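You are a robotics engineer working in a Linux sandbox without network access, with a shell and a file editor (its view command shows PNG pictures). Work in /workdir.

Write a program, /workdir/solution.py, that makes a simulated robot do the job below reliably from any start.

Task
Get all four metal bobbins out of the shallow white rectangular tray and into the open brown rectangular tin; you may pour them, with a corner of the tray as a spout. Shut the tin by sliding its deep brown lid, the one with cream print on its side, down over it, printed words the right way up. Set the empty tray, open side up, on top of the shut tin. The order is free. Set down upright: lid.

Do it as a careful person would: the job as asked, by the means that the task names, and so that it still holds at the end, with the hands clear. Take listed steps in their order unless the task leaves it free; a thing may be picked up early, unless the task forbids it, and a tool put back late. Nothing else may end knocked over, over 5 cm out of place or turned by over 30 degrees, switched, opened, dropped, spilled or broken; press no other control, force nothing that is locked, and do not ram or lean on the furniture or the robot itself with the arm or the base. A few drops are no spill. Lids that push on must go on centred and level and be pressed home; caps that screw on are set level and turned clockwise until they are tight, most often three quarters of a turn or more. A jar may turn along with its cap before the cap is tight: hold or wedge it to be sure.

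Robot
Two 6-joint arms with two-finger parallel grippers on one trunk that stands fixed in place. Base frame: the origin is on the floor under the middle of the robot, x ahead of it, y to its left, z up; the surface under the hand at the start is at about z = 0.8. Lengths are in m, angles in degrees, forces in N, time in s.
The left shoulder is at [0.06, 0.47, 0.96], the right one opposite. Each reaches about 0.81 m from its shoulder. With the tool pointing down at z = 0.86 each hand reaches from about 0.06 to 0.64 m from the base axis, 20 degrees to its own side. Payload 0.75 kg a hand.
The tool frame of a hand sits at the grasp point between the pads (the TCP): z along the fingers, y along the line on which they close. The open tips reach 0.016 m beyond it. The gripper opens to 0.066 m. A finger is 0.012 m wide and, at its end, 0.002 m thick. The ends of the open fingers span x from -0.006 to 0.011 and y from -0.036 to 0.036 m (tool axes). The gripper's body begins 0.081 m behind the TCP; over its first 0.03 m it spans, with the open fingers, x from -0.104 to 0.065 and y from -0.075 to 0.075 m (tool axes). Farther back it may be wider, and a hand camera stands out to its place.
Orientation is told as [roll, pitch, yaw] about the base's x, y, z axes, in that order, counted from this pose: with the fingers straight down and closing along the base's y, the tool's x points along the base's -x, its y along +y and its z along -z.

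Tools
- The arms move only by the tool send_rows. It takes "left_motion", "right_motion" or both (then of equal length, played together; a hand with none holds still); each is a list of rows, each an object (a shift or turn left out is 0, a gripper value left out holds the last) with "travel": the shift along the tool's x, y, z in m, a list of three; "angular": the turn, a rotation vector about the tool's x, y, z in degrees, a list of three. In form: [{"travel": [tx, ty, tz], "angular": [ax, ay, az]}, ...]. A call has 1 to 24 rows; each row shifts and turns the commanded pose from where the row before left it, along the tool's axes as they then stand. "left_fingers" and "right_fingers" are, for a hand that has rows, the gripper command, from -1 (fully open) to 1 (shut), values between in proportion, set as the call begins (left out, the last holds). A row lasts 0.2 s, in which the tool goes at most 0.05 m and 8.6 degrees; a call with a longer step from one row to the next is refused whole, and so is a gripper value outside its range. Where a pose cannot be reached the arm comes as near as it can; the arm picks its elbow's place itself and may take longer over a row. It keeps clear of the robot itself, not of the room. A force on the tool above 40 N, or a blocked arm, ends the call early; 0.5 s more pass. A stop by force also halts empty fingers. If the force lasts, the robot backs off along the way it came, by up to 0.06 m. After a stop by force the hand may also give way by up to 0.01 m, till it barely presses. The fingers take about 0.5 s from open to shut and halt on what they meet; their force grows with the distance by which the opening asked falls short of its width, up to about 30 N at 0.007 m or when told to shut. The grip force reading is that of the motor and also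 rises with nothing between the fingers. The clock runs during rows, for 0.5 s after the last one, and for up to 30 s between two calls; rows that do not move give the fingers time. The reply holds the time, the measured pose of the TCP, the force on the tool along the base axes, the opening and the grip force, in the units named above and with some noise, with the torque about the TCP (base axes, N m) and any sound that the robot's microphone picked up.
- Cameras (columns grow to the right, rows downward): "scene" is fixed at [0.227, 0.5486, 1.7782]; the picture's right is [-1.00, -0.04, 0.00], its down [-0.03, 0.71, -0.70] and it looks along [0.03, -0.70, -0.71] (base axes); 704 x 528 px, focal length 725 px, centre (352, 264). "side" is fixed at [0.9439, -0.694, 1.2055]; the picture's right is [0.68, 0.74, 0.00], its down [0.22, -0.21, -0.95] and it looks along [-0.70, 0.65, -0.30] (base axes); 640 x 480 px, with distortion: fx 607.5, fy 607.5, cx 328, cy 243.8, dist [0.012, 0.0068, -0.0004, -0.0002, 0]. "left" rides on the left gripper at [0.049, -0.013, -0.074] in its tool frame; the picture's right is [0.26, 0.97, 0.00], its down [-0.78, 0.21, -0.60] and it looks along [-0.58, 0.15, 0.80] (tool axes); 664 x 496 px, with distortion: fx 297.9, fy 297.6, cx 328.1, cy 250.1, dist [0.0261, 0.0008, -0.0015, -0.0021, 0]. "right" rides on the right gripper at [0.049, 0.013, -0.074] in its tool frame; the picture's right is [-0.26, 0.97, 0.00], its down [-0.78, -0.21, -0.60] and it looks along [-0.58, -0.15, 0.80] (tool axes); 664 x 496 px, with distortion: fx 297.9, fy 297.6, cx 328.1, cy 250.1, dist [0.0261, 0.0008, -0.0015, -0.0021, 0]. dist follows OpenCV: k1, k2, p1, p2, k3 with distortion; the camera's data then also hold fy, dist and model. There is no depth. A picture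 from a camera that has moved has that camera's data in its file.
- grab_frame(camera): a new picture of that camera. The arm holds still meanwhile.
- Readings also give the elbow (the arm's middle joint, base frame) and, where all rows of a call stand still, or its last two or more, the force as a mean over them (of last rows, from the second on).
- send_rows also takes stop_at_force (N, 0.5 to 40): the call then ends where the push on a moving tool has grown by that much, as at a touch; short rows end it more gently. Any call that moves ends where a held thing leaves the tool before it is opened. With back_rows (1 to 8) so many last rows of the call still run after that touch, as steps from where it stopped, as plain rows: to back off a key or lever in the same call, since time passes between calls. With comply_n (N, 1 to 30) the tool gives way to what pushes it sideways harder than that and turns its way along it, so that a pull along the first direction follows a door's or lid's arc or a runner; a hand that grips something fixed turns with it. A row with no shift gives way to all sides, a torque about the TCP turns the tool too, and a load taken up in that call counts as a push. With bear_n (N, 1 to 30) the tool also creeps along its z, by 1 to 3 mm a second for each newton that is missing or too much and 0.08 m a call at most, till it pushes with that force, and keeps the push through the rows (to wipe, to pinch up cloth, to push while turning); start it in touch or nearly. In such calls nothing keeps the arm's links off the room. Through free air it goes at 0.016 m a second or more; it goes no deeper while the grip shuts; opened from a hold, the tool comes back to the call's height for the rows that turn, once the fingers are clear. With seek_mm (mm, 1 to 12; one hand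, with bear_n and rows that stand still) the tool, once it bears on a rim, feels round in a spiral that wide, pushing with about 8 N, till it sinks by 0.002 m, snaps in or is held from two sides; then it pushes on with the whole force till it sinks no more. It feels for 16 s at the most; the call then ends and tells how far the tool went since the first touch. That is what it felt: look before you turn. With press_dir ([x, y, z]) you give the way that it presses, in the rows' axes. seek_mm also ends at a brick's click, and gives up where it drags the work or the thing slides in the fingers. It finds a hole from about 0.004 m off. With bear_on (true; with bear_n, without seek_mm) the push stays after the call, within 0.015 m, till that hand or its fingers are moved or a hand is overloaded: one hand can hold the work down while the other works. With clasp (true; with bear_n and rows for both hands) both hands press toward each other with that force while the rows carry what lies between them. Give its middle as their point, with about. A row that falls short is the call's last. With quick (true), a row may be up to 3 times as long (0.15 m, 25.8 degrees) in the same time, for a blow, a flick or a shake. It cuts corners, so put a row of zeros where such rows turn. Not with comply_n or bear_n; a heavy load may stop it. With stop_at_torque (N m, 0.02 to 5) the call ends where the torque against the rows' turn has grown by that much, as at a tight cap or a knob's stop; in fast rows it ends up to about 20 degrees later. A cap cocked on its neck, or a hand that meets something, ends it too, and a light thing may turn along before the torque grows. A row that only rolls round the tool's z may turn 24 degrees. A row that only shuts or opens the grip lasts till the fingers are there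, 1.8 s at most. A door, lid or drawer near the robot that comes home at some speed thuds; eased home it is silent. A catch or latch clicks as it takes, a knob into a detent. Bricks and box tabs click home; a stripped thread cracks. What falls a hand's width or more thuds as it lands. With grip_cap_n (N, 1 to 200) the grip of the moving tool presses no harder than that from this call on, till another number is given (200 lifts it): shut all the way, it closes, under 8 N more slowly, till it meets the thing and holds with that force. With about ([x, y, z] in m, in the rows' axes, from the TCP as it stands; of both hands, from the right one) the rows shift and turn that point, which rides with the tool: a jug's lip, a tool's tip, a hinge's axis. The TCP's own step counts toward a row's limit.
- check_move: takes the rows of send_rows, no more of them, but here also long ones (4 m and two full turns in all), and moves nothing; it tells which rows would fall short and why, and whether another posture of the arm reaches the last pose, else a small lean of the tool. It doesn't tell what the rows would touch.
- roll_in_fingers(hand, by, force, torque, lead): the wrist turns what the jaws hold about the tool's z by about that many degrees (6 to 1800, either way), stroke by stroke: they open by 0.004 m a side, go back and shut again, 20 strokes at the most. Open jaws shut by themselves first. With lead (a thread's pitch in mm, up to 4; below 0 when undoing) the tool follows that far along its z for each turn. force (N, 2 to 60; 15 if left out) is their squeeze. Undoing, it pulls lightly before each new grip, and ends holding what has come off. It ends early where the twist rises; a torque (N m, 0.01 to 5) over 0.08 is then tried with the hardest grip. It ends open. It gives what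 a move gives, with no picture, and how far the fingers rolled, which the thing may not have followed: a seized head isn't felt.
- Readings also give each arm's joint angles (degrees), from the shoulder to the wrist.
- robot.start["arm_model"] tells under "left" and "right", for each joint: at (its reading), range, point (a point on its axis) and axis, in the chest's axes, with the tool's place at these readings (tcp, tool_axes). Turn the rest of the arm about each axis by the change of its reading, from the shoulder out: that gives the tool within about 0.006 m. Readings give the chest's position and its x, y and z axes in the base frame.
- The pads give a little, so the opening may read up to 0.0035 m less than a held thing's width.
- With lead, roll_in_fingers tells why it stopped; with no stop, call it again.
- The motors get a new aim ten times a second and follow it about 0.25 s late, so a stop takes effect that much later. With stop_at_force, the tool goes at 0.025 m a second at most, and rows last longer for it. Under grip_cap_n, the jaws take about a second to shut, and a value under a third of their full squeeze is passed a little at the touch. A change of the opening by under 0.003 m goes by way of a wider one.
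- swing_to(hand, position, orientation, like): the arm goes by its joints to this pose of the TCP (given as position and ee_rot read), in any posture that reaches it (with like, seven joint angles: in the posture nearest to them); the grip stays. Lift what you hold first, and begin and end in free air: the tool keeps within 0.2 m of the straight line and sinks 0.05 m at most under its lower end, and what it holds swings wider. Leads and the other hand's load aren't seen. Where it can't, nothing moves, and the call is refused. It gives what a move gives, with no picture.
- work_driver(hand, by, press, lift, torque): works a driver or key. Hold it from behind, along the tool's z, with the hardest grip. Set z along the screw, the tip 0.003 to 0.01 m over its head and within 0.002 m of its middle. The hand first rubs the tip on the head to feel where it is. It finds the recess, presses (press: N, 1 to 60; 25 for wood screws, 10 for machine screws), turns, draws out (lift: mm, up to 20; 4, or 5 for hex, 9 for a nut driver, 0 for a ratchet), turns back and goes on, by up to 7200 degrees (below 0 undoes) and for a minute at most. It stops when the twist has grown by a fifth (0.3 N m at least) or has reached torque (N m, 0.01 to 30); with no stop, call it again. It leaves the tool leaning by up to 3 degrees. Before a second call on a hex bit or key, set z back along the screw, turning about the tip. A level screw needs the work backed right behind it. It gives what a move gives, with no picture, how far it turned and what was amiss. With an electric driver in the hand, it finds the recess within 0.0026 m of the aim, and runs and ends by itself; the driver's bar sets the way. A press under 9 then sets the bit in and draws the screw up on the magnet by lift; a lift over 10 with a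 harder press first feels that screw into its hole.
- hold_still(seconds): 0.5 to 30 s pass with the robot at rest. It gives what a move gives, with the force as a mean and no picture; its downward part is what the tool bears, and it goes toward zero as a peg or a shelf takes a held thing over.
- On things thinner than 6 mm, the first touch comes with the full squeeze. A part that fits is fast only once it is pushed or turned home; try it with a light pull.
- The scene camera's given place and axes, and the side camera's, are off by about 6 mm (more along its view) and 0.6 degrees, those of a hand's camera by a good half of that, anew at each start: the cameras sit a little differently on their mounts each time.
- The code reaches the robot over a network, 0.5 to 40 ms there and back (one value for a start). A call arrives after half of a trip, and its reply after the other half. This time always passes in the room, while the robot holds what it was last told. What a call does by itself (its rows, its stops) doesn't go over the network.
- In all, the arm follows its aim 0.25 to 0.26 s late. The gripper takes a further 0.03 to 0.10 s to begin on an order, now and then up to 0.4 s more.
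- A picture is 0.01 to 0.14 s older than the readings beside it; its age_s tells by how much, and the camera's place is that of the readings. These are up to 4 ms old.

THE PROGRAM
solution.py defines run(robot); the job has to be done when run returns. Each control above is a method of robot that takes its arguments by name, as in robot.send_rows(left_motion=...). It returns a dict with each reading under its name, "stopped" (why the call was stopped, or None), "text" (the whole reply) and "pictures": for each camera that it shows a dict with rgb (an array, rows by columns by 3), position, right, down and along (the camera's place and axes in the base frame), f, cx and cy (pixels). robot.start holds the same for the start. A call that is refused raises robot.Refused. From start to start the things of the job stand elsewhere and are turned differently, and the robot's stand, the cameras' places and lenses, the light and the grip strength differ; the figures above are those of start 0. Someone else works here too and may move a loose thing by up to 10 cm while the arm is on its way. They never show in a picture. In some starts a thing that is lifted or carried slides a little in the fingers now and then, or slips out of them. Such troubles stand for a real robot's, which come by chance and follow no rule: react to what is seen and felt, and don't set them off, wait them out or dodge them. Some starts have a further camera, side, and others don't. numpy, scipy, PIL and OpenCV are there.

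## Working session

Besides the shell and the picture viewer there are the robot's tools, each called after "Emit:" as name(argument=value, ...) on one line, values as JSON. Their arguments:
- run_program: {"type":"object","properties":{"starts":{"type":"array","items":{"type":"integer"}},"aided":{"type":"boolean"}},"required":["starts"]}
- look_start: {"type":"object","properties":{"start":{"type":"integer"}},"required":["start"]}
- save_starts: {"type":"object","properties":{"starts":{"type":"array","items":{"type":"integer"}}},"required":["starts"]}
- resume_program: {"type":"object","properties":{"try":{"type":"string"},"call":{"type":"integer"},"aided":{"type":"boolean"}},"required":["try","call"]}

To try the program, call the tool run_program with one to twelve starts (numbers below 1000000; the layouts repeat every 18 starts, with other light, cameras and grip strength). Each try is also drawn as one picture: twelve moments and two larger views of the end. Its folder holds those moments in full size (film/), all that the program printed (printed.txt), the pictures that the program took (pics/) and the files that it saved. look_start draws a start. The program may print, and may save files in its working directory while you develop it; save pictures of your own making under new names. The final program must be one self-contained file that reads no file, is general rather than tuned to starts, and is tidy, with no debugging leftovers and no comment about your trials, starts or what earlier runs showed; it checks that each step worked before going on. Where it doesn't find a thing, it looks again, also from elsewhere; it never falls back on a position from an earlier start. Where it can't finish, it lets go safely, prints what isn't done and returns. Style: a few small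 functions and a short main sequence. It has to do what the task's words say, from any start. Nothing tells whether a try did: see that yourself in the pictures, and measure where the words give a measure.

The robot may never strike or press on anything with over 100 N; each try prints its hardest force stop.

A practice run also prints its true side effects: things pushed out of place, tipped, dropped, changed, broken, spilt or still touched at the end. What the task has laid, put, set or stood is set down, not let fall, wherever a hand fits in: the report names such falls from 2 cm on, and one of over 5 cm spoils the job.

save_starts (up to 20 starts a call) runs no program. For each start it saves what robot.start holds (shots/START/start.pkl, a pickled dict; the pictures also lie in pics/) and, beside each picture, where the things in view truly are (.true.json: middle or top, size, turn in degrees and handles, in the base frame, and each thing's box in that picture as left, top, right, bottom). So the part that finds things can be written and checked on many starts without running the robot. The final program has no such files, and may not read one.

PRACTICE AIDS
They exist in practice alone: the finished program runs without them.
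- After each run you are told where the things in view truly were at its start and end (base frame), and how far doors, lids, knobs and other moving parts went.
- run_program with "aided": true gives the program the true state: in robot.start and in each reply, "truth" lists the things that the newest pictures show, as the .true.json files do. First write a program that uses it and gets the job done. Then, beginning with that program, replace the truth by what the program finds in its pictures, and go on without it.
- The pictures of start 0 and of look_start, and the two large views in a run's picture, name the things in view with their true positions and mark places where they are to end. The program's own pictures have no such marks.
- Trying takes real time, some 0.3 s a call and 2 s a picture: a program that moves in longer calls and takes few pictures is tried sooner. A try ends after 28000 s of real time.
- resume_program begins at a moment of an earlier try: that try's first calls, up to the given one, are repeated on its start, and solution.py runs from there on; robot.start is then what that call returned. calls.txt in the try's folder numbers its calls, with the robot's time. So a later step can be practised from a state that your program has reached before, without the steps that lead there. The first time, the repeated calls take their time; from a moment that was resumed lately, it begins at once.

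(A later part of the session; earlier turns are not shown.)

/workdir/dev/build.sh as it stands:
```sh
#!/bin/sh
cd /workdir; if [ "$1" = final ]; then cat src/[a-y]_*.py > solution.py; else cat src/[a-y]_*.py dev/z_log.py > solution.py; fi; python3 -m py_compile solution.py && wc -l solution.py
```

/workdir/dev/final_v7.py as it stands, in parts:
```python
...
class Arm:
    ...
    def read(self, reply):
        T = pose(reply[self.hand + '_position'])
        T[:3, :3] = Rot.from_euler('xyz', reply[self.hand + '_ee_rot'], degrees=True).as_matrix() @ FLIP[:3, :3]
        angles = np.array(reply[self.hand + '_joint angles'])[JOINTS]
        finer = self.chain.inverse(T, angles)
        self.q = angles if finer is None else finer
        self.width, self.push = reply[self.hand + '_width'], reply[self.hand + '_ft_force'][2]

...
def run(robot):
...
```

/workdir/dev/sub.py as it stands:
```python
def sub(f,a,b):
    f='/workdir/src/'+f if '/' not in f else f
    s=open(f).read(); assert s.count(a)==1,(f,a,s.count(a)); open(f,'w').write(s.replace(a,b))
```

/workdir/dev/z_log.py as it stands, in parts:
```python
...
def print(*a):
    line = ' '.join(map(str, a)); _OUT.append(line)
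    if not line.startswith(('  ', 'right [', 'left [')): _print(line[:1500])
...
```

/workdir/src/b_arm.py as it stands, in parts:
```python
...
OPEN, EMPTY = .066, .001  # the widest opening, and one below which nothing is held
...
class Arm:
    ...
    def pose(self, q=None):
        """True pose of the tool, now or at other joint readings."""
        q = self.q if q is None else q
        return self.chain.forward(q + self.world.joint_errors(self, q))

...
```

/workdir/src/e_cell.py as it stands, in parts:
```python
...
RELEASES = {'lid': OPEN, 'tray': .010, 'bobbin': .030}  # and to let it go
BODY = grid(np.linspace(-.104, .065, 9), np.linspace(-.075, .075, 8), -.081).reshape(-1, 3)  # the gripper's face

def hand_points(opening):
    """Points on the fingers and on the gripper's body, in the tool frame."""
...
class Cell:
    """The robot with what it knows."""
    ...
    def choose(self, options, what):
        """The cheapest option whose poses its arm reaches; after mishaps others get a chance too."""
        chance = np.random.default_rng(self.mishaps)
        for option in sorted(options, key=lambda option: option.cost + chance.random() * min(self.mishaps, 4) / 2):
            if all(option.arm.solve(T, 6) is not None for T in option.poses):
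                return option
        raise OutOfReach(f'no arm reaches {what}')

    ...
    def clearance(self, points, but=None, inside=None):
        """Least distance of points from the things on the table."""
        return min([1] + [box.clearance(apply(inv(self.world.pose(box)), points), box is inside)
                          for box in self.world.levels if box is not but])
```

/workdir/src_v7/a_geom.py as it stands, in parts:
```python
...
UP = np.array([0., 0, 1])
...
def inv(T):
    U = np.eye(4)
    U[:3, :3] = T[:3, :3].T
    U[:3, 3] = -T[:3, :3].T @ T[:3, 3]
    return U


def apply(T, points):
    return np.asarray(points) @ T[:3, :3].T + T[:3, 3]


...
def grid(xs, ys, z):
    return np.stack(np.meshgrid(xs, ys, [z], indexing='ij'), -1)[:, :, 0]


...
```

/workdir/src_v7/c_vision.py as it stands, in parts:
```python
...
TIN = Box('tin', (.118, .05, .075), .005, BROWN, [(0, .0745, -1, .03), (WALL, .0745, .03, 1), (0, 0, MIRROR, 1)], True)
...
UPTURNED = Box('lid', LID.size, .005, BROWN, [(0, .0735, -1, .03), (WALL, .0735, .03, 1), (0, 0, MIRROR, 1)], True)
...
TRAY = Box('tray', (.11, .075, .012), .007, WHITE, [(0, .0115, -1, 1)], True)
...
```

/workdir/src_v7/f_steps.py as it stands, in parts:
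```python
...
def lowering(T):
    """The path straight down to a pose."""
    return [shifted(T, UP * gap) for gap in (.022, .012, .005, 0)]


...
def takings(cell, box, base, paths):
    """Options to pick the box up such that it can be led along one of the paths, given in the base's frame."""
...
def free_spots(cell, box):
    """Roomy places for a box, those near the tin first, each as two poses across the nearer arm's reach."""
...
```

View /workdir/runs/039_start183/film.png

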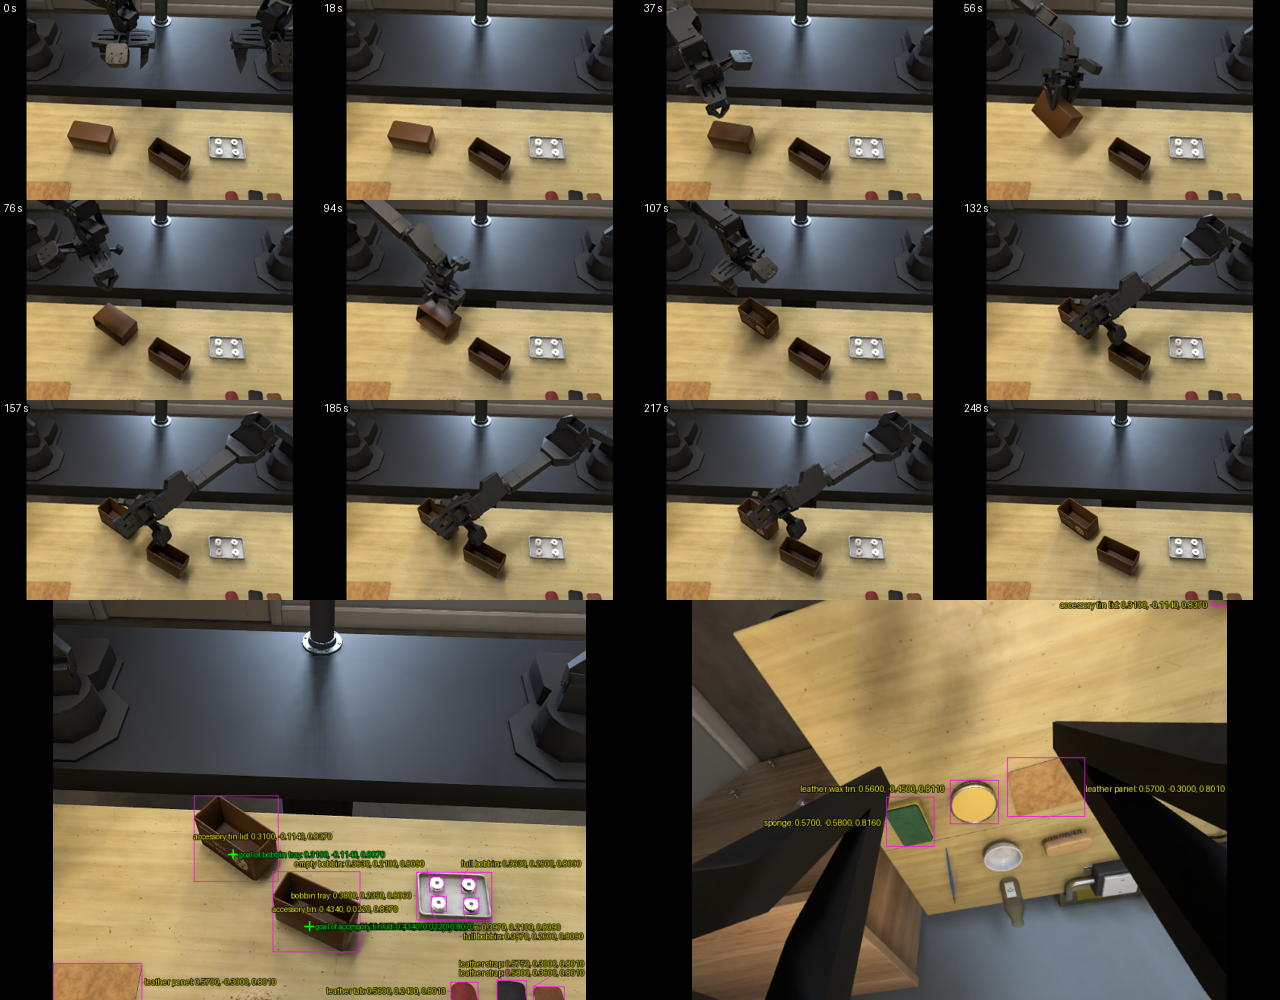

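```bash
cd /workdir && sed -n 1,70p dev/z_log.py; grep -n "" runs/039_start183/debug.txt | sed -n 60,220p | cut -c1-220
```

```text
# ---- development only
import pickle as _pickle, time as _time, traceback as _tb
np.set_printoptions(precision=2, suppress=True, linewidth=200)
_LOG = []; _ST = {}
_OUT = []; _print = print
def print(*a):
    line = ' '.join(map(str, a)); _OUT.append(line)
    if not line.startswith(('  ', 'right [', 'left [')): _print(line[:1500])
_N = {'tin': 'accessory tin', 'lid': 'accessory tin lid', 'tray': 'bobbin tray'}
class _Spy:
    def __init__(s, robot): s._r = robot; s.start = robot.start; s.Refused = robot.Refused; s.n = 0; s.last = robot.start; s.truth = {}; s.things = None
    def __getattr__(s, name):
        f = getattr(s._r, name)
        def g(**kw):
            s.n += 1; r = f(**kw)
            if 'time' in r: s.last = r
            for t in r.get('truth') or []:
                if 'size' in t: s.truth[t['name']] = t
            s.things = r.get('truth')
            if r.get('stopped') or 'out of reach' in r['text'] or 'sound' in r['text']: print('   !! stopped', s.n, r.get('stopped'), '::', r['text'].replace('\n', ' | '))
            return r
        return g
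def _rel(arm):
    T = _ST['spy'].truth
    if not T or not arm.load or arm.load is BOBBIN: return ''
    a, b = T.get(_N[arm.load.name]), T.get(_N['tin' if arm.load is LID else 'lid'])
    if not a or not b: return ''
    d = apply(pose(turn=(0, 0, -b['yaw'])), np.array(a['centre']) - b['centre']) * 1000
    est = (apply(arm.pose() @ arm.held, arm.load.size * UP / 2) - a['centre']) * 1000
    return f"rel {d.round(1)} dyaw {wrap(a['yaw'] - b['yaw'], 180)} tilt {a['tilt']} {b['tilt']} base {b['centre']} est-true {est.round(1)}"
_creep = Arm.creep
def _spy_creep(s, goal):
    _creep(s, goal)
    T = s.pose(); tip = s.held[:3, 3] if s.load else PINCH
    print(f"      g{_ST['spy'].n} z {goal[2, 3]:.3f} err", ((apply(T, tip) - apply(goal, tip)) * 1000).round(1), twist(T @ inv(goal))[3:].round(1), 'F', _ST['spy'].last[s.hand + '_ft_force'][2], 'w', s.width, _rel(s))
Arm.creep = _spy_creep
_grip = Arm.grip
def _spy_grip(s, opening):
    n = _ST['spy'].n; _grip(s, opening)
    if _ST['spy'].n > n and opening != OPEN: print(f"   grip {_ST['spy'].n} {s.hand} {opening} -> {s.width} force {_ST['spy'].last[s.hand + '_finger_force']}")
Arm.grip = _spy_grip
_spot = World.spot
def _spy_spot(s, view, box, *a, **k):
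    old = s.place(box); ok = _spot(s, view, box, *a, **k)
    if ok or k.get('radius', 1):
        t = _ST['spy'].truth.get(_N[box.name])
        e = '' if not t else f"true err {((s.place(box)[:2] - t['centre'][:2]) * 1000).round(1)} {wrap(s.place(box)[2] - t['yaw'], 180):.1f}"
        f = s.measure_box(view, box) if box in s.levels else None
        print(f"   spot {_ST['spy'].n} {view.camera} {box.name} {ok} share {f.share if f else 0:.2f} at {s.place(box)[0]:.3f} {s.place(box)[1]:.3f} {s.place(box)[2]:.1f} moved {np.hypot(*(s.place(box) - old)[:2]) * 1000:.1f}", e)
    return ok
World.spot = _spy_spot
_bobbins = View.bobbins
def _spy_bobbins(s, eye, middle, radius, *a):
    feet = _bobbins(s, eye, middle, radius, *a); _LOG[-1].setdefault('bobbins', []).append((eye, middle, radius, feet))
    true = [np.array(t['centre']) for t in _ST['spy'].things or [] if t['name'].endswith(' bobbin')]
    print(f"   bobbins {_ST['spy'].n}", *[(f[:2] * 1000).round() if not true else min(((f - t)[:2] * 1000 for t in true), key=np.linalg.norm).round(1) for f in feet])
    return feet
View.bobbins = _spy_bobbins
_follow = Cell.follow_load
def _spy_follow(s, view, M):
    old = view.arm.held; _follow(s, view, M)
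    print(f"   load {_ST['spy'].n} {view.arm.load.name} change", twist(inv(old) @ view.arm.held) * [1e3, 1e3, 1e3, 1, 1, 1], _rel(view.arm))
Cell.follow_load = _spy_follow
_view = View.__init__
def _spy_view(s, camera, picture, arm=None):
    _view(s, camera, picture, arm); w = _ST['cell'].world
    _LOG.append(dict(n=_ST['spy'].n, camera=camera, picture={k: v for k, v in picture.items() if k != 'rgb'}, jpg=cv2.imencode('.png', picture['rgb'])[1], q=arm and arm.q, width=arm and arm.width,
                     load=arm and arm.load and (arm.load.name, arm.held), x=w.x.copy(), P=w.P.copy(), levels={b.name: l for b, l in w.levels.items()}, things=_ST['spy'].things))
60:      g71 z 0.868 err [-0.7 -0.2 -0.1] [-0.3 -0.   0. ] F -8.8 w 0.066 
61:      g72 z 0.885 err [-0.4 -1.  -0. ] [-0.3 -0.   0. ] F -9.5 w 0.066 
62:   spot 75 right lid True share 0.99 at 0.309 -0.111 235.5 moved 18.2 true err [0.6 0.5] 0.5
63:   spot 77 right lid True share 1.00 at 0.309 -0.112 235.5 moved 0.3 true err [0.6 0.3] 0.5
64:LOC 77 [2] [  0.31  -0.11 235.5 ] ([0.308, -0.112, 0.837], -125.0, 180)
65:the lid has turned over
66:   spot 80 left lid True share 1.00 at 0.310 -0.112 235.3 moved 1.7 true err [2.2 0.3] 0.3
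67:   spot 82 left lid True share 1.00 at 0.311 -0.111 235.3 moved 0.4 true err [2.6 0.6] 0.3
68:   spot 82 left tin True share 1.00 at 0.445 0.056 58.9 moved 0.5 true err [3.8 1.2] -0.1
69:   spot 84 left lid True share 0.84 at 0.312 -0.112 235.1 moved 1.2 true err [ 3.8 -0.3] 0.1
70:   spot 84 left tin True share 1.00 at 0.446 0.055 58.8 moved 0.6 true err [ 5.1 -0.2] -0.2
71:      g86 z 0.885 err [-1.1  0.  -2.6] [ 0.  -0.1 -0.1] F 5.1 w 0.0658 
72:      g87 z 0.875 err [ 0.7 -0.2  1. ] [0.  0.4 0.2] F 1.9 w 0.0658 
73:      g88 z 0.866 err [ 1.5 -0.9  1.9] [-0.2 -0.1  0.1] F 2.9 w 0.0658 
74:      g89 z 0.858 err [ 2.2 -3.5 10.3] [-0.8 -0.4  0.3] F 7.8 w 0.0658 
75:      g90 z 0.858 err [ 1.1 -5.4 10.7] [-1.3 -0.8  0.3] F 18.7 w 0.0658 
76:the left hand met something
77:      g91 z 0.874 err [ 1.3  0.5 -1. ] [ 0.4 -0.1 -0.3] F -2.3 w 0.0658 
78:      g92 z 0.886 err [ -1.8   3.9 -14.4] [ 1.7  1.  -0.1] F -6.7 w 0.0658 
79:      g93 z 0.903 err [1.4 0.1 1.8] [ 0.3 -0.5 -0.2] F -5.6 w 0.0658 
80:   spot 96 left lid True share 0.83 at 0.312 -0.112 235.1 moved 0.3 true err [ 4.2 -0.1] 0.1
81:      g98 z 0.885 err [-0.7  0.9 -2.1] [0.3 0.1 0. ] F 4.6 w 0.0658 
82:      g99 z 0.875 err [ 1.1 -0.5  1.1] [-0.2  0.2  0.2] F 2.7 w 0.0658 
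83:      g100 z 0.866 err [ 0.3 -0.9  1.7] [-0.2  0.1  0.2] F 2.1 w 0.0658 
84:      g101 z 0.858 err [ 3.8 -0.6  8.3] [-0.2 -0.7  0.2] F 8.9 w 0.0658 
85:      g102 z 0.858 err [ 2.4 -4.3  8.8] [-0.8 -1.1  0.4] F 17.5 w 0.0658 
86:the left hand met something
87:      g103 z 0.873 err [ 0.9  0.6 -2.5] [ 0.4 -0.2 -0.1] F -0.1 w 0.0658 
88:      g104 z 0.885 err [ -0.7   0.6 -10. ] [0.9 0.5 0.1] F -8.2 w 0.0658 
89:      g105 z 0.902 err [ 0.5 -0.2 -2.7] [0.6 0.  0.2] F -8.4 w 0.0658 
90:   spot 108 left lid True share 1.00 at 0.312 -0.112 235.1 moved 0.2 true err [4.1 0.1] 0.1
91:      g110 z 0.885 err [ 2.7 -0.5  0.4] [-0.1  0.  -0.1] F 1.6 w 0.0658 
92:      g111 z 0.875 err [ 0.4 -0.3 -0.1] [0.2 0.2 0. ] F 3.6 w 0.0658 
93:      g112 z 0.866 err [2.6 1.4 1.2] [0.1 0.1 0.6] F 6.2 w 0.0658 
94:      g113 z 0.858 err [ 1.3 -5.3 11.3] [-1.  -0.5  0.5] F 10.1 w 0.0658 
95:      g114 z 0.858 err [ 4.7 -2.8 10.8] [-0.9 -0.4  1. ] F 20.4 w 0.0658 
96:the left hand met something
97:      g115 z 0.875 err [ 2.1  1.2 -2.7] [ 0.5 -0.1 -0.1] F -4.2 w 0.0658 
98:      g116 z 0.887 err [ -1.1   3.5 -14.3] [1.6 0.9 0.1] F -7.2 w 0.0658 
99:      g117 z 0.904 err [ 1.7  0.3 -1. ] [ 0.7 -0.3  0.1] F -7.7 w 0.0658 
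100:   spot 120 left lid True share 0.91 at 0.312 -0.112 235.1 moved 0.2 true err [2.1 1.3] 0.1
101:      g122 z 0.885 err [ 2.  -0.5  0.5] [-0.1  0.1 -0.3] F 0.2 w 0.0658 
102:      g123 z 0.875 err [ 0.4  0.3 -2.8] [0.4 0.7 0.4] F 3.1 w 0.0658 
103:      g124 z 0.866 err [ 0.4 -2.8  1.9] [-0.3 -0.2  0.4] F 2.9 w 0.0658 
104:      g125 z 0.858 err [ 6.  -2.4 10.1] [-0.9 -0.6  0.6] F 7.4 w 0.0658 
105:      g126 z 0.858 err [ 5.9 -2.4  9.6] [-1.  -1.   0.6] F 17.1 w 0.0658 
106:the left hand met something
107:      g127 z 0.873 err [-3.1 -1.5 -2.1] [ 0.5 -0.3 -0.5] F -4.0 w 0.0658 
108:      g128 z 0.885 err [ -0.7   3.2 -12.7] [1.5 1.1 0.3] F -6.9 w 0.0658 
109:      g129 z 0.902 err [ 3.1  1.  -1.5] [ 0.6 -0.3  0.1] F -8.9 w 0.0658 
110:   spot 132 left lid True share 0.92 at 0.312 -0.112 235.1 moved 0.1 true err [2.1 1.4] 0.1
111:      g134 z 0.885 err [1.4 1.5 0.2] [ 0.   0.2 -0.3] F 2.7 w 0.0658 
112:      g135 z 0.875 err [ 1.2 -1.7  2.4] [-0.2 -0.   0.4] F 1.9 w 0.0658 
113:      g136 z 0.866 err [ 2.  -0.7  1.8] [-0.2  0.1  0. ] F 2.3 w 0.0658 
114:      g137 z 0.858 err [ 6.2 -0.4  9.1] [-0.8 -1.   0.7] F 11.2 w 0.0658 
115:the left hand met something
116:      g138 z 0.873 err [-3.3 -1.8 -0.4] [ 0.6 -0.1 -0.6] F -2.0 w 0.0658 
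117:      g139 z 0.885 err [ -1.8   3.7 -14.4] [1.4 0.9 0.1] F -5.8 w 0.0658 
118:      g140 z 0.902 err [ 1.5  1.6 -3.6] [ 0.8  0.1 -0.1] F -8.7 w 0.0658 
119:   spot 143 left lid True share 0.91 at 0.312 -0.112 235.1 moved 0.1 true err [2.1 1.5] 0.1
120:      g145 z 0.885 err [ 1.3  0.1 -0.3] [ 0.2 -0.  -0.3] F 1.6 w 0.0658 
121:      g146 z 0.875 err [ 0.5 -0.3 -0.5] [-0.1 -0.  -0.1] F 3.3 w 0.0658 
122:      g147 z 0.866 err [ 1.9 -1.9  2.8] [-0.5  0.   0.4] F 2.2 w 0.0658 
123:      g148 z 0.858 err [ 6.4 -0.1  7.9] [-0.1 -0.9  0.6] F 8.3 w 0.0658 
124:      g149 z 0.858 err [ 6.8 -1.4  7.9] [-0.5 -1.2  0.8] F 17.2 w 0.0658 
125:the left hand met something
126:      g150 z 0.872 err [-3.1 -1.5 -2.1] [ 0.6 -0.2 -0.7] F -3.6 w 0.0658 
127:      g151 z 0.884 err [ -0.7   2.7 -12.4] [1.2 0.5 0. ] F -4.7 w 0.0658 
128:      g152 z 0.901 err [ 1.6  0.6 -2.5] [ 0.5  0.  -0. ] F -8.3 w 0.0658 
129:   spot 155 left lid True share 1.00 at 0.312 -0.111 235.2 moved 0.1 true err [2.  1.5] 0.2
130:      g157 z 0.885 err [ 0.8 -0.3  1.1] [ 0.  -0.1 -0.2] F 1.8 w 0.0658 
131:      g158 z 0.875 err [ 0.4  1.2 -1.7] [-0.   0.  -0.3] F 1.7 w 0.0658 
132:      g159 z 0.866 err [ 1.  -1.8  1.9] [-0.1  0.3  0.5] F 2.2 w 0.0658 
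133:      g160 z 0.858 err [6.  0.5 9.6] [-0.5 -0.1  1. ] F 10.3 w 0.0658 
134:      g161 z 0.858 err [ 6.1 -0.7  9.3] [-0.7 -0.5  0.9] F 16.8 w 0.0658 
135:the left hand met something
136:      g162 z 0.873 err [-4.4 -2.3 -1. ] [ 0.5 -0.1 -0.9] F -3.6 w 0.0658 
137:      g163 z 0.885 err [ -1.3   3.3 -14. ] [1.4 0.9 0.1] F -4.8 w 0.0658 
138:      g164 z 0.902 err [2.  1.4 1.3] [ 0.4 -0.3  0.1] F -9.3 w 0.0658 
139:   spot 167 left lid True share 1.00 at 0.312 -0.111 235.2 moved 0.0 true err [2.  1.5] 0.2
140:      g169 z 0.885 err [ 2.1  0.2 -0.1] [ 0.1  0.1 -0.1] F 2.3 w 0.0658 
141:      g170 z 0.875 err [ 0.4 -0.2 -0.8] [-0.2 -0.  -0.2] F 3.1 w 0.0658 
142:      g171 z 0.866 err [ 0.4 -1.5  2. ] [-0.1  0.1  0.1] F 1.6 w 0.0658 
143:      g172 z 0.858 err [ 5.5 -1.1  9.6] [-0.8 -0.7  1. ] F 11.4 w 0.0658 
144:the left hand met something
145:      g173 z 0.873 err [-2.6  0.3 -5.4] [ 0.8  0.  -0.1] F -4.7 w 0.0658 
146:      g174 z 0.885 err [  0.6   1.8 -10.8] [0.9 0.5 0. ] F -7.3 w 0.0658 
147:      g175 z 0.902 err [ 2.6  1.2 -1.4] [ 0.4 -0.2  0.2] F -8.4 w 0.0658 
148:   spot 178 left lid True share 0.93 at 0.312 -0.111 235.2 moved 0.0 true err [2.1 1.5] 0.2
149:      g180 z 0.885 err [ 1.7 -0.1  2.8] [-0.3 -0.1  0.1] F 2.4 w 0.0658 
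150:      g181 z 0.875 err [ 0.7 -0.5  0.4] [-0.1  0.3  0.4] F 2.3 w 0.0658 
151:      g182 z 0.866 err [2.4 0.4 0.3] [ 0.2 -0.3  0.1] F 4.5 w 0.0658 
152:      g183 z 0.858 err [6.  0.6 8.3] [-0.3 -0.9  0.5] F 9.3 w 0.0658 
153:      g184 z 0.858 err [ 6.1 -0.6  8.5] [-0.5 -0.8  0.6] F 13.9 w 0.0658 
154:the left hand met something
155:      g185 z 0.872 err [-2.6 -1.  -3. ] [ 0.7 -0.3 -0.3] F -4.3 w 0.0658 
156:      g186 z 0.884 err [ 0.6  0.9 -8.7] [1.  0.6 0.2] F -7.6 w 0.0658 
157:      g187 z 0.901 err [ 2.5  1.  -0.3] [ 0.3 -0.2  0. ] F -8.4 w 0.0658 
158:right [-0.16  0.25 -0.43  0.26 -0.66 -1.02 -0.21 -0.1 ] [-3.93  1.71  6.72  0.17 -0.13  0.25]
159:left [ 0.82  0.11  0.05 -1.4  -1.85  0.99  0.17 -0.19] [-0.28 -3.42  2.97 -0.08  0.01 -0.11]
```

```bash
cd /workdir && ls runs/039_start183/film runs/039_start183/pics | head -60; python3 - <<'E'
import pickle, numpy as np
exec(open('/workdir/dev/final_v7.py').read().split('def run(robot)')[0])
st, log = pickle.load(open('runs/039_start183/log.pkl','rb'))
for l in log:
    if l['n']>=80:
        t = {x['name']:x for x in (l['things'] or [])}
        print(l['n'], l['camera'], l['levels'], np.round(l['x'][-9:],3), t.get('accessory tin',{}).get('centre'), t.get('accessory tin',{}).get('yaw'))
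E
sed -n 85,92p runs/039_start183/calls.txt | cut -c1-300
```

```text
runs/039_start183/film:
00_0s.png
01_18s.png
02_37s.png
03_56s.png
04_76s.png
05_94s.png
06_107s.png
07_132s.png
08_157s.png
09_185s.png
10_217s.png
11_248s.png

runs/039_start183/pics:
000_left.json
000_left.png
000_right.json
000_right.png
000_scene.json
000_scene.png
000_side.json
000_side.png
004_right.json
004_right.png
006_right.json
006_right.png
010_left.json
010_left.png
014_right.json
014_right.png
017_right.json
017_right.png
020_right.json
020_right.png
023_right.json
023_right.png
025_right.json
025_right.png
041_right.json
041_right.png
054_right.json
054_right.png
057_right.json
057_right.png
059_right.json
059_right.png
062_right.json
062_right.png
064_right.json
064_right.png
092_right.json
092_right.png
094_right.json
094_right.png
098_left.json
098_left.png
101_left.json
101_left.png
103_left.json
80 left {'tin': 0.8, 'tray': 0.8, 'lid': 0.8} [ 4.42000e-01  5.70000e-02  5.91770e+01  3.09000e-01 -1.12000e-01
  2.35502e+02  3.79000e-01  2.36000e-01 -8.95580e+01] [0.441, 0.055, 0.837] 59.0
82 left {'tin': 0.8, 'tray': 0.8, 'lid': 0.8} [ 4.44000e-01  5.60000e-02  5.89880e+01  3.10000e-01 -1.12000e-01
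  2.35296e+02  3.82000e-01  2.34000e-01 -8.97220e+01] [0.441, 0.055, 0.837] 59.0
84 left {'tin': 0.8, 'tray': 0.8, 'lid': 0.8} [ 4.45000e-01  5.60000e-02  5.89140e+01  3.11000e-01 -1.12000e-01
  2.35198e+02  3.83000e-01  2.34000e-01 -8.98960e+01] [0.441, 0.055, 0.837] 59.0
96 left {'tin': 0.8, 'tray': 0.8, 'lid': 0.8} [ 4.46000e-01  5.50000e-02  5.87830e+01  3.12000e-01 -1.12000e-01
  2.35051e+02  3.85000e-01  2.34000e-01 -9.00550e+01] None None
108 left {'tin': 0.8, 'tray': 0.8, 'lid': 0.8} [ 4.4600e-01  5.5000e-02  5.8786e+01  3.1200e-01 -1.1200e-01  2.3506e+02
  3.8500e-01  2.3400e-01 -9.0059e+01] None None
120 left {'tin': 0.8, 'tray': 0.8, 'lid': 0.8} [ 4.46000e-01  5.50000e-02  5.88110e+01  3.12000e-01 -1.12000e-01
  2.35107e+02  3.85000e-01  2.34000e-01 -9.00460e+01] [0.438, 0.045, 0.837] 62.0
132 left {'tin': 0.8, 'tray': 0.8, 'lid': 0.8} [ 4.46000e-01  5.60000e-02  5.88360e+01  3.12000e-01 -1.12000e-01
  2.35121e+02  3.84000e-01  2.34000e-01 -9.00250e+01] [0.438, 0.041, 0.837] 62.0
143 left {'tin': 0.8, 'tray': 0.8, 'lid': 0.8} [ 4.46000e-01  5.60000e-02  5.88500e+01  3.12000e-01 -1.12000e-01
  2.35126e+02  3.84000e-01  2.35000e-01 -9.00140e+01] [0.437, 0.038, 0.837] 63.0
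155 left {'tin': 0.8, 'tray': 0.8, 'lid': 0.8} [ 4.46000e-01  5.60000e-02  5.88610e+01  3.12000e-01 -1.12000e-01
  2.35129e+02  3.84000e-01  2.35000e-01 -9.00050e+01] None None
167 left {'tin': 0.8, 'tray': 0.8, 'lid': 0.8} [ 4.45000e-01  5.60000e-02  5.88800e+01  3.12000e-01 -1.11000e-01
  2.35151e+02  3.84000e-01  2.35000e-01 -8.99870e+01] None None
178 left {'tin': 0.8, 'tray': 0.8, 'lid': 0.8} [ 4.45000e-01  5.60000e-02  5.88890e+01  3.12000e-01 -1.11000e-01
  2.35164e+02  3.84000e-01  2.35000e-01 -8.99800e+01] None None
85 129.0 s send_rows
86 130.3 s send_rows
87 131.3 s send_rows
88 132.2 s send_rows
89 133.1 s send_rows
90 134.1 s send_rows
91 135.6 s send_rows
92 136.5 s send_rows
```

View /workdir/runs/039_start183/film/07_132s.png

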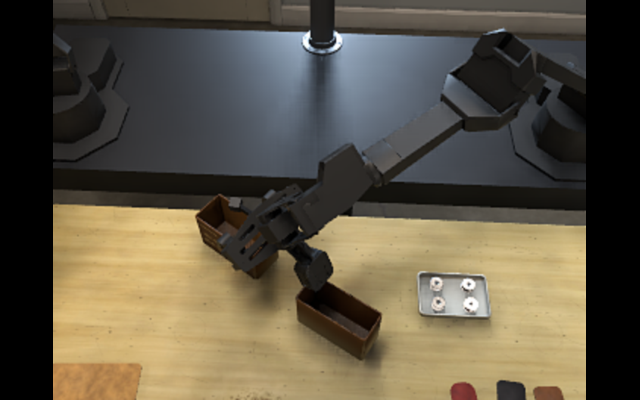

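View /workdir/runs/039_start183/film/00_0s.png

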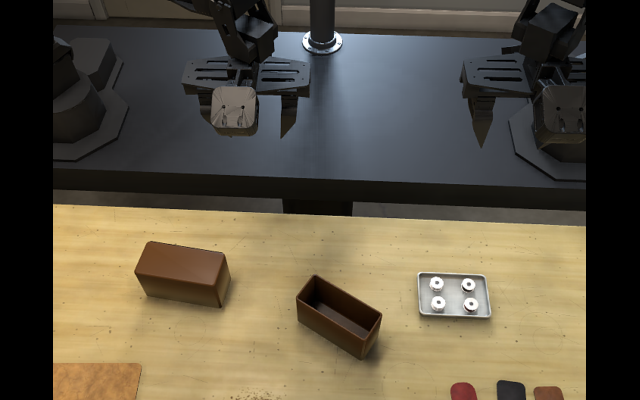

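```bash
cd /workdir && ls start0/pics shots | head -40; cat start0/pics/000_side.json | head -50
```

```text
shots:
0
1
10
11
12
13
14
15
16
17
2
3
4
5
6
7
8
9

start0/pics:
000_left.json
000_left.png
000_right.json
000_right.png
000_scene.json
000_scene.png
000_side.json
000_side.png
{"position": [0.9439, -0.694, 1.2055], "right": [0.6775, 0.7356, 0.0], "down": [0.224, -0.2063, -0.9525], "along": [-0.7006, 0.6453, -0.3045], "f": 607.5, "cx": 328.0, "cy": 243.8, "fy": 607.5, "dist": [0.012, 0.0068, -0.0004, -0.0002, 0], "model": "radial", "age_s": 0.08}
```

```bash
cd /workdir && cat > /tmp/q1.py <<'E'
import pickle, numpy as np, glob
exec(''.join(open(f).read() for f in sorted(glob.glob('/workdir/src/[a-y]_*.py'))))
np.set_printoptions(precision=3, suppress=True, linewidth=200)
st, log = pickle.load(open('runs/039_start183/log.pkl','rb'))
class R: start = dict(st, pictures={})
cell = Cell(R)
l = [l for l in log if l['n']==96][0]
cell.world.x = l['x']; cell.world.P = l['P']; cell.world.levels = {TIN:.8, TRAY:.8, UPTURNED:.8}
box = UPTURNED
rest = pose(UP * box.size[0] / 2, (0, 90, 0)) @ pose(-UP * box.size[2] / 2)
for k, spot in enumerate(free_spots(cell, box)):
    paths = [lowering(T @ rest) for T in spot]
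    try:
        plan = cell.choose(takings(cell, box, box, inv(cell.world.pose(box)) @ np.array(paths)), '')
    except OutOfReach:
        print(k, spot[0][:3,3], 'no'); continue
    T = plan.poses[0]
    print(k, spot[0][:3,3], plan.arm.hand, plan.cost, 'clear', cell.clearance(apply(T, hand_points(OPEN)), box), T[:3,2], T[:3,0], T[:3,3], apply(inv(T), apply(cell.world.pose(TIN), TIN.rims[64:])).max(0))
    if k > 8: break
E
python3 /tmp/q1.py
```

```text
0 [ 0.34 -0.12  0.8 ] left 6.764006244508463 clear 0.011250358831381924 [-0.368 -0.527 -0.766] [-0.439 -0.628  0.643] [ 0.319 -0.103  0.858] [-0.098  0.014 -0.104]
1 [ 0.34 -0.16  0.8 ] left 6.823217176075345 clear 0.011250358831381924 [-0.368 -0.527 -0.766] [-0.439 -0.628  0.643] [ 0.319 -0.103  0.858] [-0.098  0.014 -0.104]
2 [ 0.4  -0.16  0.8 ] left 10.153405256100708 clear 0.011250358831381924 [-0.368 -0.527 -0.766] [-0.439 -0.628  0.643] [ 0.319 -0.103  0.858] [-0.098  0.014 -0.104]
3 [ 0.34 -0.08  0.8 ] left 6.78872963503279 clear 0.011250358831381924 [-0.368 -0.527 -0.766] [-0.439 -0.628  0.643] [ 0.319 -0.103  0.858] [-0.098  0.014 -0.104]
4 [ 0.4  -0.12  0.8 ] left 6.659324720055866 clear 0.011250358831381924 [-0.368 -0.527 -0.766] [-0.439 -0.628  0.643] [ 0.319 -0.103  0.858] [-0.098  0.014 -0.104]
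5 [ 0.34 -0.2   0.8 ] left 9.576600234264067 clear 0.011250358831381924 [-0.368 -0.527 -0.766] [-0.439 -0.628  0.643] [ 0.319 -0.103  0.858] [-0.098  0.014 -0.104]
6 [ 0.4 -0.2  0.8] left 14.178864298268268 clear 0.011250358831381924 [-0.368 -0.527 -0.766] [-0.439 -0.628  0.643] [ 0.319 -0.103  0.858] [-0.098  0.014 -0.104]
7 [ 0.34 -0.24  0.8 ] no
8 [ 0.4  -0.24  0.8 ] no
9 [ 0.34 -0.28  0.8 ] no
10 [ 0.4  -0.28  0.8 ] no
11 [ 0.34 -0.32  0.8 ] no
12 [ 0.4  -0.32  0.8 ] no
13 [ 0.4  -0.08  0.8 ] left 6.672525574872329 clear 0.011250358831381924 [-0.368 -0.527 -0.766] [-0.439 -0.628  0.643] [ 0.319 -0.103  0.858] [-0.098  0.014 -0.104]
```

```bash
cd /workdir && python3 - <<'E'
exec(open('/workdir/dev/sub.py').read())
sub('e_cell.py', "BODY = grid(np.linspace(-.104, .065, 9), np.linspace(-.075, .075, 8), -.081).reshape(-1, 3)  # the gripper's face",
"BODY = np.vstack([grid(np.linspace(-.104, .065, 9), np.linspace(-.075, .075, 8), z).reshape(-1, 3)\n                  for z in (-.081, -.1, -.12)])  # the gripper's body, in the tool frame")
E
grep -n BODY src/*.py; python3 /tmp/q1.py
```

```text
src/e_cell.py:10:BODY = np.vstack([grid(np.linspace(-.104, .065, 9), np.linspace(-.075, .075, 8), z).reshape(-1, 3)
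src/e_cell.py:20:    return np.vstack([np.array(fingers) / 1000, BODY])
src/f_steps.py:43:            body = cell.clearance(apply(tools[-1], BODY))
0 [ 0.34 -0.12  0.8 ] left 9.110963284183473 clear 0.032697783251026735 [-0.368 -0.527 -0.766] [ 0.439  0.628 -0.643] [ 0.317 -0.106  0.861] [ 0.195  0.043 -0.104]
1 [ 0.34 -0.16  0.8 ] left 9.270122333909127 clear 0.032697783251026735 [-0.368 -0.527 -0.766] [ 0.439  0.628 -0.643] [ 0.317 -0.106  0.861] [ 0.195  0.043 -0.104]
2 [ 0.4  -0.16  0.8 ] left 15.854861833050148 clear 0.032697783251026735 [-0.368 -0.527 -0.766] [ 0.439  0.628 -0.643] [ 0.317 -0.106  0.861] [ 0.195  0.043 -0.104]
3 [ 0.34 -0.08  0.8 ] left 9.010761673374596 clear 0.032697783251026735 [-0.368 -0.527 -0.766] [ 0.439  0.628 -0.643] [ 0.317 -0.106  0.861] [ 0.195  0.043 -0.104]
4 [ 0.4  -0.12  0.8 ] left 9.683935561509111 clear 0.032697783251026735 [-0.368 -0.527 -0.766] [ 0.439  0.628 -0.643] [ 0.317 -0.106  0.861] [ 0.195  0.043 -0.104]
5 [ 0.34 -0.2   0.8 ] left 11.828815617876284 clear 0.032697783251026735 [-0.368 -0.527 -0.766] [ 0.439  0.628 -0.643] [ 0.317 -0.106  0.861] [ 0.195  0.043 -0.104]
6 [ 0.4 -0.2  0.8] left 24.661644912862783 clear -0.0009367134990367898 [-0.368 -0.527 -0.766] [-0.439 -0.628  0.643] [ 0.319 -0.103  0.858] [-0.098  0.014 -0.104]
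7 [ 0.34 -0.24  0.8 ] no
8 [ 0.4  -0.24  0.8 ] no
9 [ 0.34 -0.28  0.8 ] no
10 [ 0.4  -0.28  0.8 ] no
11 [ 0.34 -0.32  0.8 ] no
12 [ 0.4  -0.32  0.8 ] no
13 [ 0.4  -0.08  0.8 ] left 9.589402399654993 clear 0.032697783251026735 [-0.368 -0.527 -0.766] [ 0.439  0.628 -0.643] [ 0.317 -0.106  0.861] [ 0.195  0.043 -0.104]
```

```bash
cd /workdir && cat src/[a-y]_*.py dev/z_log.py dev/sab8.py > solution.py; python3 -m py_compile solution.py && echo ok
```

```text
ok
```

Emit:
run_program(starts=[183,184,185], aided=true)

```text
start 183: the program ran to its end; ended at 373 s after 251 calls; force stops 0; side effects: none; picture: runs/040_start183/film.png
truly, at the start (base frame, m): full bobbin middle [0.363, 0.26, 0.809], turned -90.0 degrees; accessory tin middle [0.441, 0.055, 0.837], turned 59.0 degrees; empty bobbin middle [0.363, 0.21, 0.809], turned -90.0 degrees; empty bobbin middle [0.397, 0.21, 0.809], turned -90.0 degrees; full bobbin middle [0.397, 0.26, 0.809], turned -90.0 degrees; accessory tin lid middle [0.382, -0.185, 0.837], turned -98.0 degrees; bobbin tray middle [0.38, 0.235, 0.806], turned -90.0 degrees; leather tab middle [0.56, 0.24, 0.801], turned -83.0 degrees; leather strap middle [0.575, 0.3, 0.801], turned -95.0 degrees; leather strap middle [0.58, 0.36, 0.801], turned -86.0 degrees; heavy thread spool middle [0.67, 0.2, 0.822], turned -90.0 degrees
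truly, at the end (base frame, m): full bobbin middle [0.363, 0.26, 0.809], turned -90.0 degrees; accessory tin middle [0.44, 0.064, 0.837], turned 59.0 degrees; empty bobbin middle [0.363, 0.21, 0.809], turned -90.0 degrees; empty bobbin middle [0.397, 0.21, 0.809], turned -90.0 degrees; full bobbin middle [0.397, 0.26, 0.809], turned -90.0 degrees; accessory tin lid middle [0.44, 0.065, 0.842], turned 59.0 degrees; bobbin tray middle [0.38, 0.235, 0.806], turned -90.0 degrees; leather wax tin middle [0.56, -0.45, 0.811], turned -90.0 degrees; leather strap middle [0.58, 0.36, 0.801], turned -86.0 degrees; leather panel middle [0.57, -0.3, 0.801], turned -87.0 degrees; sponge middle [0.57, -0.58, 0.816]; leather strap middle [0.575, 0.3, 0.801], turned -95.0 degrees; leather tab middle [0.56, 0.24, 0.801], turned -83.0 degrees
LOC 3 [0] [ 0.38 -0.19 81.65] ([0.382, -0.185, 0.837], -98.0, 0)
SAB laid
LOC 45 [1] [ 0.33 -0.12 55.18] ([0.325, -0.122, 0.829], -125.0, 90)
the lid has turned over
DRAG 90/0/6 90/0/6 90/-1/5 90/1/15 90/0/14 103/3/14 116/3/16 120/-1/9 158/-5/4 180/-2/5 180/-1/4 180/-0/3 180/-1/3 180/-1/3
LOC 76 [2] [  0.31  -0.11 235.35] ([0.308, -0.11, 0.837], -125.0, 180)
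the lid has turned over
LOC 90 [2] [  0.31  -0.11 234.95] ([0.308, -0.11, 0.837], -125.0, 180)
LOC 118 [3] [   0.33   -0.11 -230.74] ([0.328, -0.107, 0.863], 130.0, 90)
the lid has turned over
LOC 130 [3] [   0.33   -0.11 -230.6 ] ([0.328, -0.107, 0.863], 130.0, 90)
LOC 156 [0] [  0.34  -0.12 -39.06] ([0.339, -0.122, 0.837], 141.0, 0)
the right hand met something
real 633 cpu 23 calls 251

start 184: the program ran to its end; ended at 301 s after 216 calls; force stops 0; side effects: none; picture: runs/040_start184/film.png
truly, at the start (base frame, m): full bobbin middle [0.363, 0.117, 0.809], turned -90.0 degrees; accessory tin middle [0.432, -0.048, 0.837], turned -150.0 degrees; empty bobbin middle [0.363, 0.067, 0.809], turned -90.0 degrees; empty bobbin middle [0.397, 0.067, 0.809], turned -90.0 degrees; full bobbin middle [0.397, 0.117, 0.809], turned -90.0 degrees; accessory tin lid middle [0.414, -0.22, 0.837], turned 129.0 degrees; bobbin tray middle [0.38, 0.092, 0.806], turned -90.0 degrees; leather panel middle [0.57, -0.25, 0.801], turned -87.0 degrees; leather tab middle [0.56, 0.097, 0.801], turned -83.0 degrees; leather wax tin middle [0.56, -0.4, 0.811], turned -90.0 degrees
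truly, at the end (base frame, m): full bobbin middle [0.363, 0.117, 0.809], turned -90.0 degrees; accessory tin middle [0.432, -0.039, 0.837], turned -150.0 degrees; empty bobbin middle [0.363, 0.067, 0.809], turned -90.0 degrees; empty bobbin middle [0.397, 0.067, 0.809], turned -90.0 degrees; full bobbin middle [0.397, 0.117, 0.809], turned -90.0 degrees; accessory tin lid middle [0.433, -0.039, 0.842], turned -150.0 degrees; bobbin tray middle [0.38, 0.092, 0.806], turned -90.0 degrees; leather wax tin middle [0.56, -0.4, 0.811], turned -90.0 degrees; sponge middle [0.57, -0.53, 0.816]; leather panel middle [0.57, -0.25, 0.801], turned -87.0 degrees; leather strap middle [0.58, 0.217, 0.801], turned -86.0 degrees
LOC 3 [0] [  0.42  -0.22 -51.6 ] ([0.414, -0.22, 0.837], 129.0, 0)
SAB laid
LOC 45 [1] [ 0.34 -0.25 45.09] ([0.338, -0.243, 0.829], -134.0, 90)
the lid has turned over
DRAG 90/0/7 90/-0/7 90/-1/8 90/1/14 90/3/17 91/1/17 101/3/22 116/1/15 122/5/28 154/-11/0 180/-1/-4 180/0/-3 180/1/4 180/2/7 180/-0/1
LOC 77 [2] [  0.33  -0.24 224.88] ([0.326, -0.233, 0.837], -134.0, 180)
the lid has turned over
LOC 108 [2] [   0.34   -0.24 -230.88] ([0.34, -0.236, 0.837], 130.0, 180)
the lid has turned over
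LOC 136 [3] [  0.34  -0.24 -50.85] ([0.34, -0.235, 0.863], -50.0, 90)
the lid has turned over
LOC 166 [0] [   0.34   -0.24 -230.47] ([0.339, -0.236, 0.837], -50.0, 0)
real 494 cpu 17 calls 216

start 185: the program ran to its end; ended at 420 s after 295 calls; force stops 0; side effects: none; picture: runs/040_start185/film.png
truly, at the start (base frame, m): full bobbin middle [0.363, 0.226, 0.809], turned -90.0 degrees; accessory tin middle [0.365, -0.013, 0.837], turned -28.0 degrees; empty bobbin middle [0.363, 0.176, 0.809], turned -90.0 degrees; empty bobbin middle [0.397, 0.176, 0.809], turned -90.0 degrees; full bobbin middle [0.397, 0.226, 0.809], turned -90.0 degrees; accessory tin lid middle [0.441, -0.279, 0.837], turned -17.0 degrees; bobbin tray middle [0.38, 0.201, 0.806], turned -90.0 degrees; leather tab middle [0.56, 0.206, 0.801], turned -83.0 degrees; leather strap middle [0.575, 0.266, 0.801], turned -95.0 degrees; leather strap middle [0.58, 0.326, 0.801], turned -86.0 degrees; heavy thread spool middle [0.67, 0.166, 0.822], turned -90.0 degrees
truly, at the end (base frame, m): full bobbin middle [0.363, 0.226, 0.809], turned -90.0 degrees; accessory tin middle [0.362, -0.002, 0.837], turned -28.0 degrees; empty bobbin middle [0.363, 0.176, 0.809], turned -90.0 degrees; empty bobbin middle [0.397, 0.176, 0.809], turned -90.0 degrees; full bobbin middle [0.397, 0.226, 0.809], turned -90.0 degrees; accessory tin lid middle [0.362, -0.002, 0.842], turned -28.0 degrees; bobbin tray middle [0.38, 0.201, 0.806], turned -90.0 degrees; leather wax tin middle [0.56, -0.5, 0.811], turned -90.0 degrees; leather panel middle [0.57, -0.35, 0.801], turned -87.0 degrees; leather strap middle [0.58, 0.326, 0.801], turned -86.0 degrees; leather strap middle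 [0.575, 0.266, 0.801], turned -95.0 degrees; sponge middle [0.57, -0.63, 0.816]; leather tab middle [0.56, 0.206, 0.801], turned -83.0 degrees
LOC 3 [0] [  0.44  -0.27 -16.01] ([0.441, -0.279, 0.837], -17.0, 0)
SAB laid
LOC 44 [1] [ 0.33 -0.19 42.2 ] ([0.328, -0.188, 0.829], 43.0, 90)
the lid has turned over
DRAG 90/1/7 90/-1/7 90/-0/6 90/-1/7 90/-0/6 90/0/7 90/-0/6 90/-1/7 90/-0/2 90/-0/1 90/0/0 90/0/3 90/0/4 90/-0/3 90/-1/2 90/0/3 90/0/4 90/-2/0
LOC 96 [1] [  0.33  -0.25 213.9 ] ([0.324, -0.245, 0.829], 34.0, 90)
the lid has turned over
DRAG 90/-0/6 90/0/6 90/0/14 90/2/18 89/0/14 77/3/19 66/-0/12 59/5/27 53/-2/16 36/-8/7 90/-2/6 90/-0/5 90/2/8 90/-2/0
LOC 123 [1] [  0.31  -0.23 394.86] ([0.308, -0.225, 0.829], 35.0, 90)
the lid has turned over
DRAG 90/0/7 90/1/7 90/0/12 90/2/19 95/1/9 106/3/14 110/4/19 122/-2/12 156/-5/6 180/-2/6 180/0/2 180/-0/2 180/0/2 180/-1/-0
LOC 151 [2] [  0.3   -0.21 573.97] ([0.296, -0.209, 0.837], 35.0, 180)
the lid has turned over
LOC 182 [2] [   0.34   -0.2  -225.8 ] ([0.337, -0.195, 0.837], -45.0, 180)
the lid has turned over
LOC 210 [3] [  0.34  -0.2  -46.73] ([0.338, -0.194, 0.863], 134.0, 90)
the lid has turned over
LOC 240 [0] [   0.34   -0.2  -226.68] ([0.338, -0.194, 0.837], 135.0, 0)
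real 682 cpu 27 calls 295
```

```bash
cd /workdir && sh dev/build.sh final && awk 'length>120' solution.py; cp solution.py dev/final_v8.py; rm -rf src_v8; cp -r src src_v8; grep -n "print(\|open(\|pickle\|_ST\b" solution.py; python3 -m pyflakes solution.py 2>&1 | head; python3 -c "print([(n, n%18) for n in range(3006,3030)])"
```

```text
1350 solution.py
1319:            print(error)
1348:        print(f'not done: {cell.loose} of the bobbins were not seen into the tin')
1350:        print('not done:', step.__name__.replace('_', ' the '))
python3.13: No module named pyflakes
[(3006, 0), (3007, 1), (3008, 2), (3009, 3), (3010, 4), (3011, 5), (3012, 6), (3013, 7), (3014, 8), (3015, 9), (3016, 10), (3017, 11), (3018, 12), (3019, 13), (3020, 14), (3021, 15), (3022, 16), (3023, 17), (3024, 0), (3025, 1), (3026, 2), (3027, 3), (3028, 4), (3029, 5)]
```

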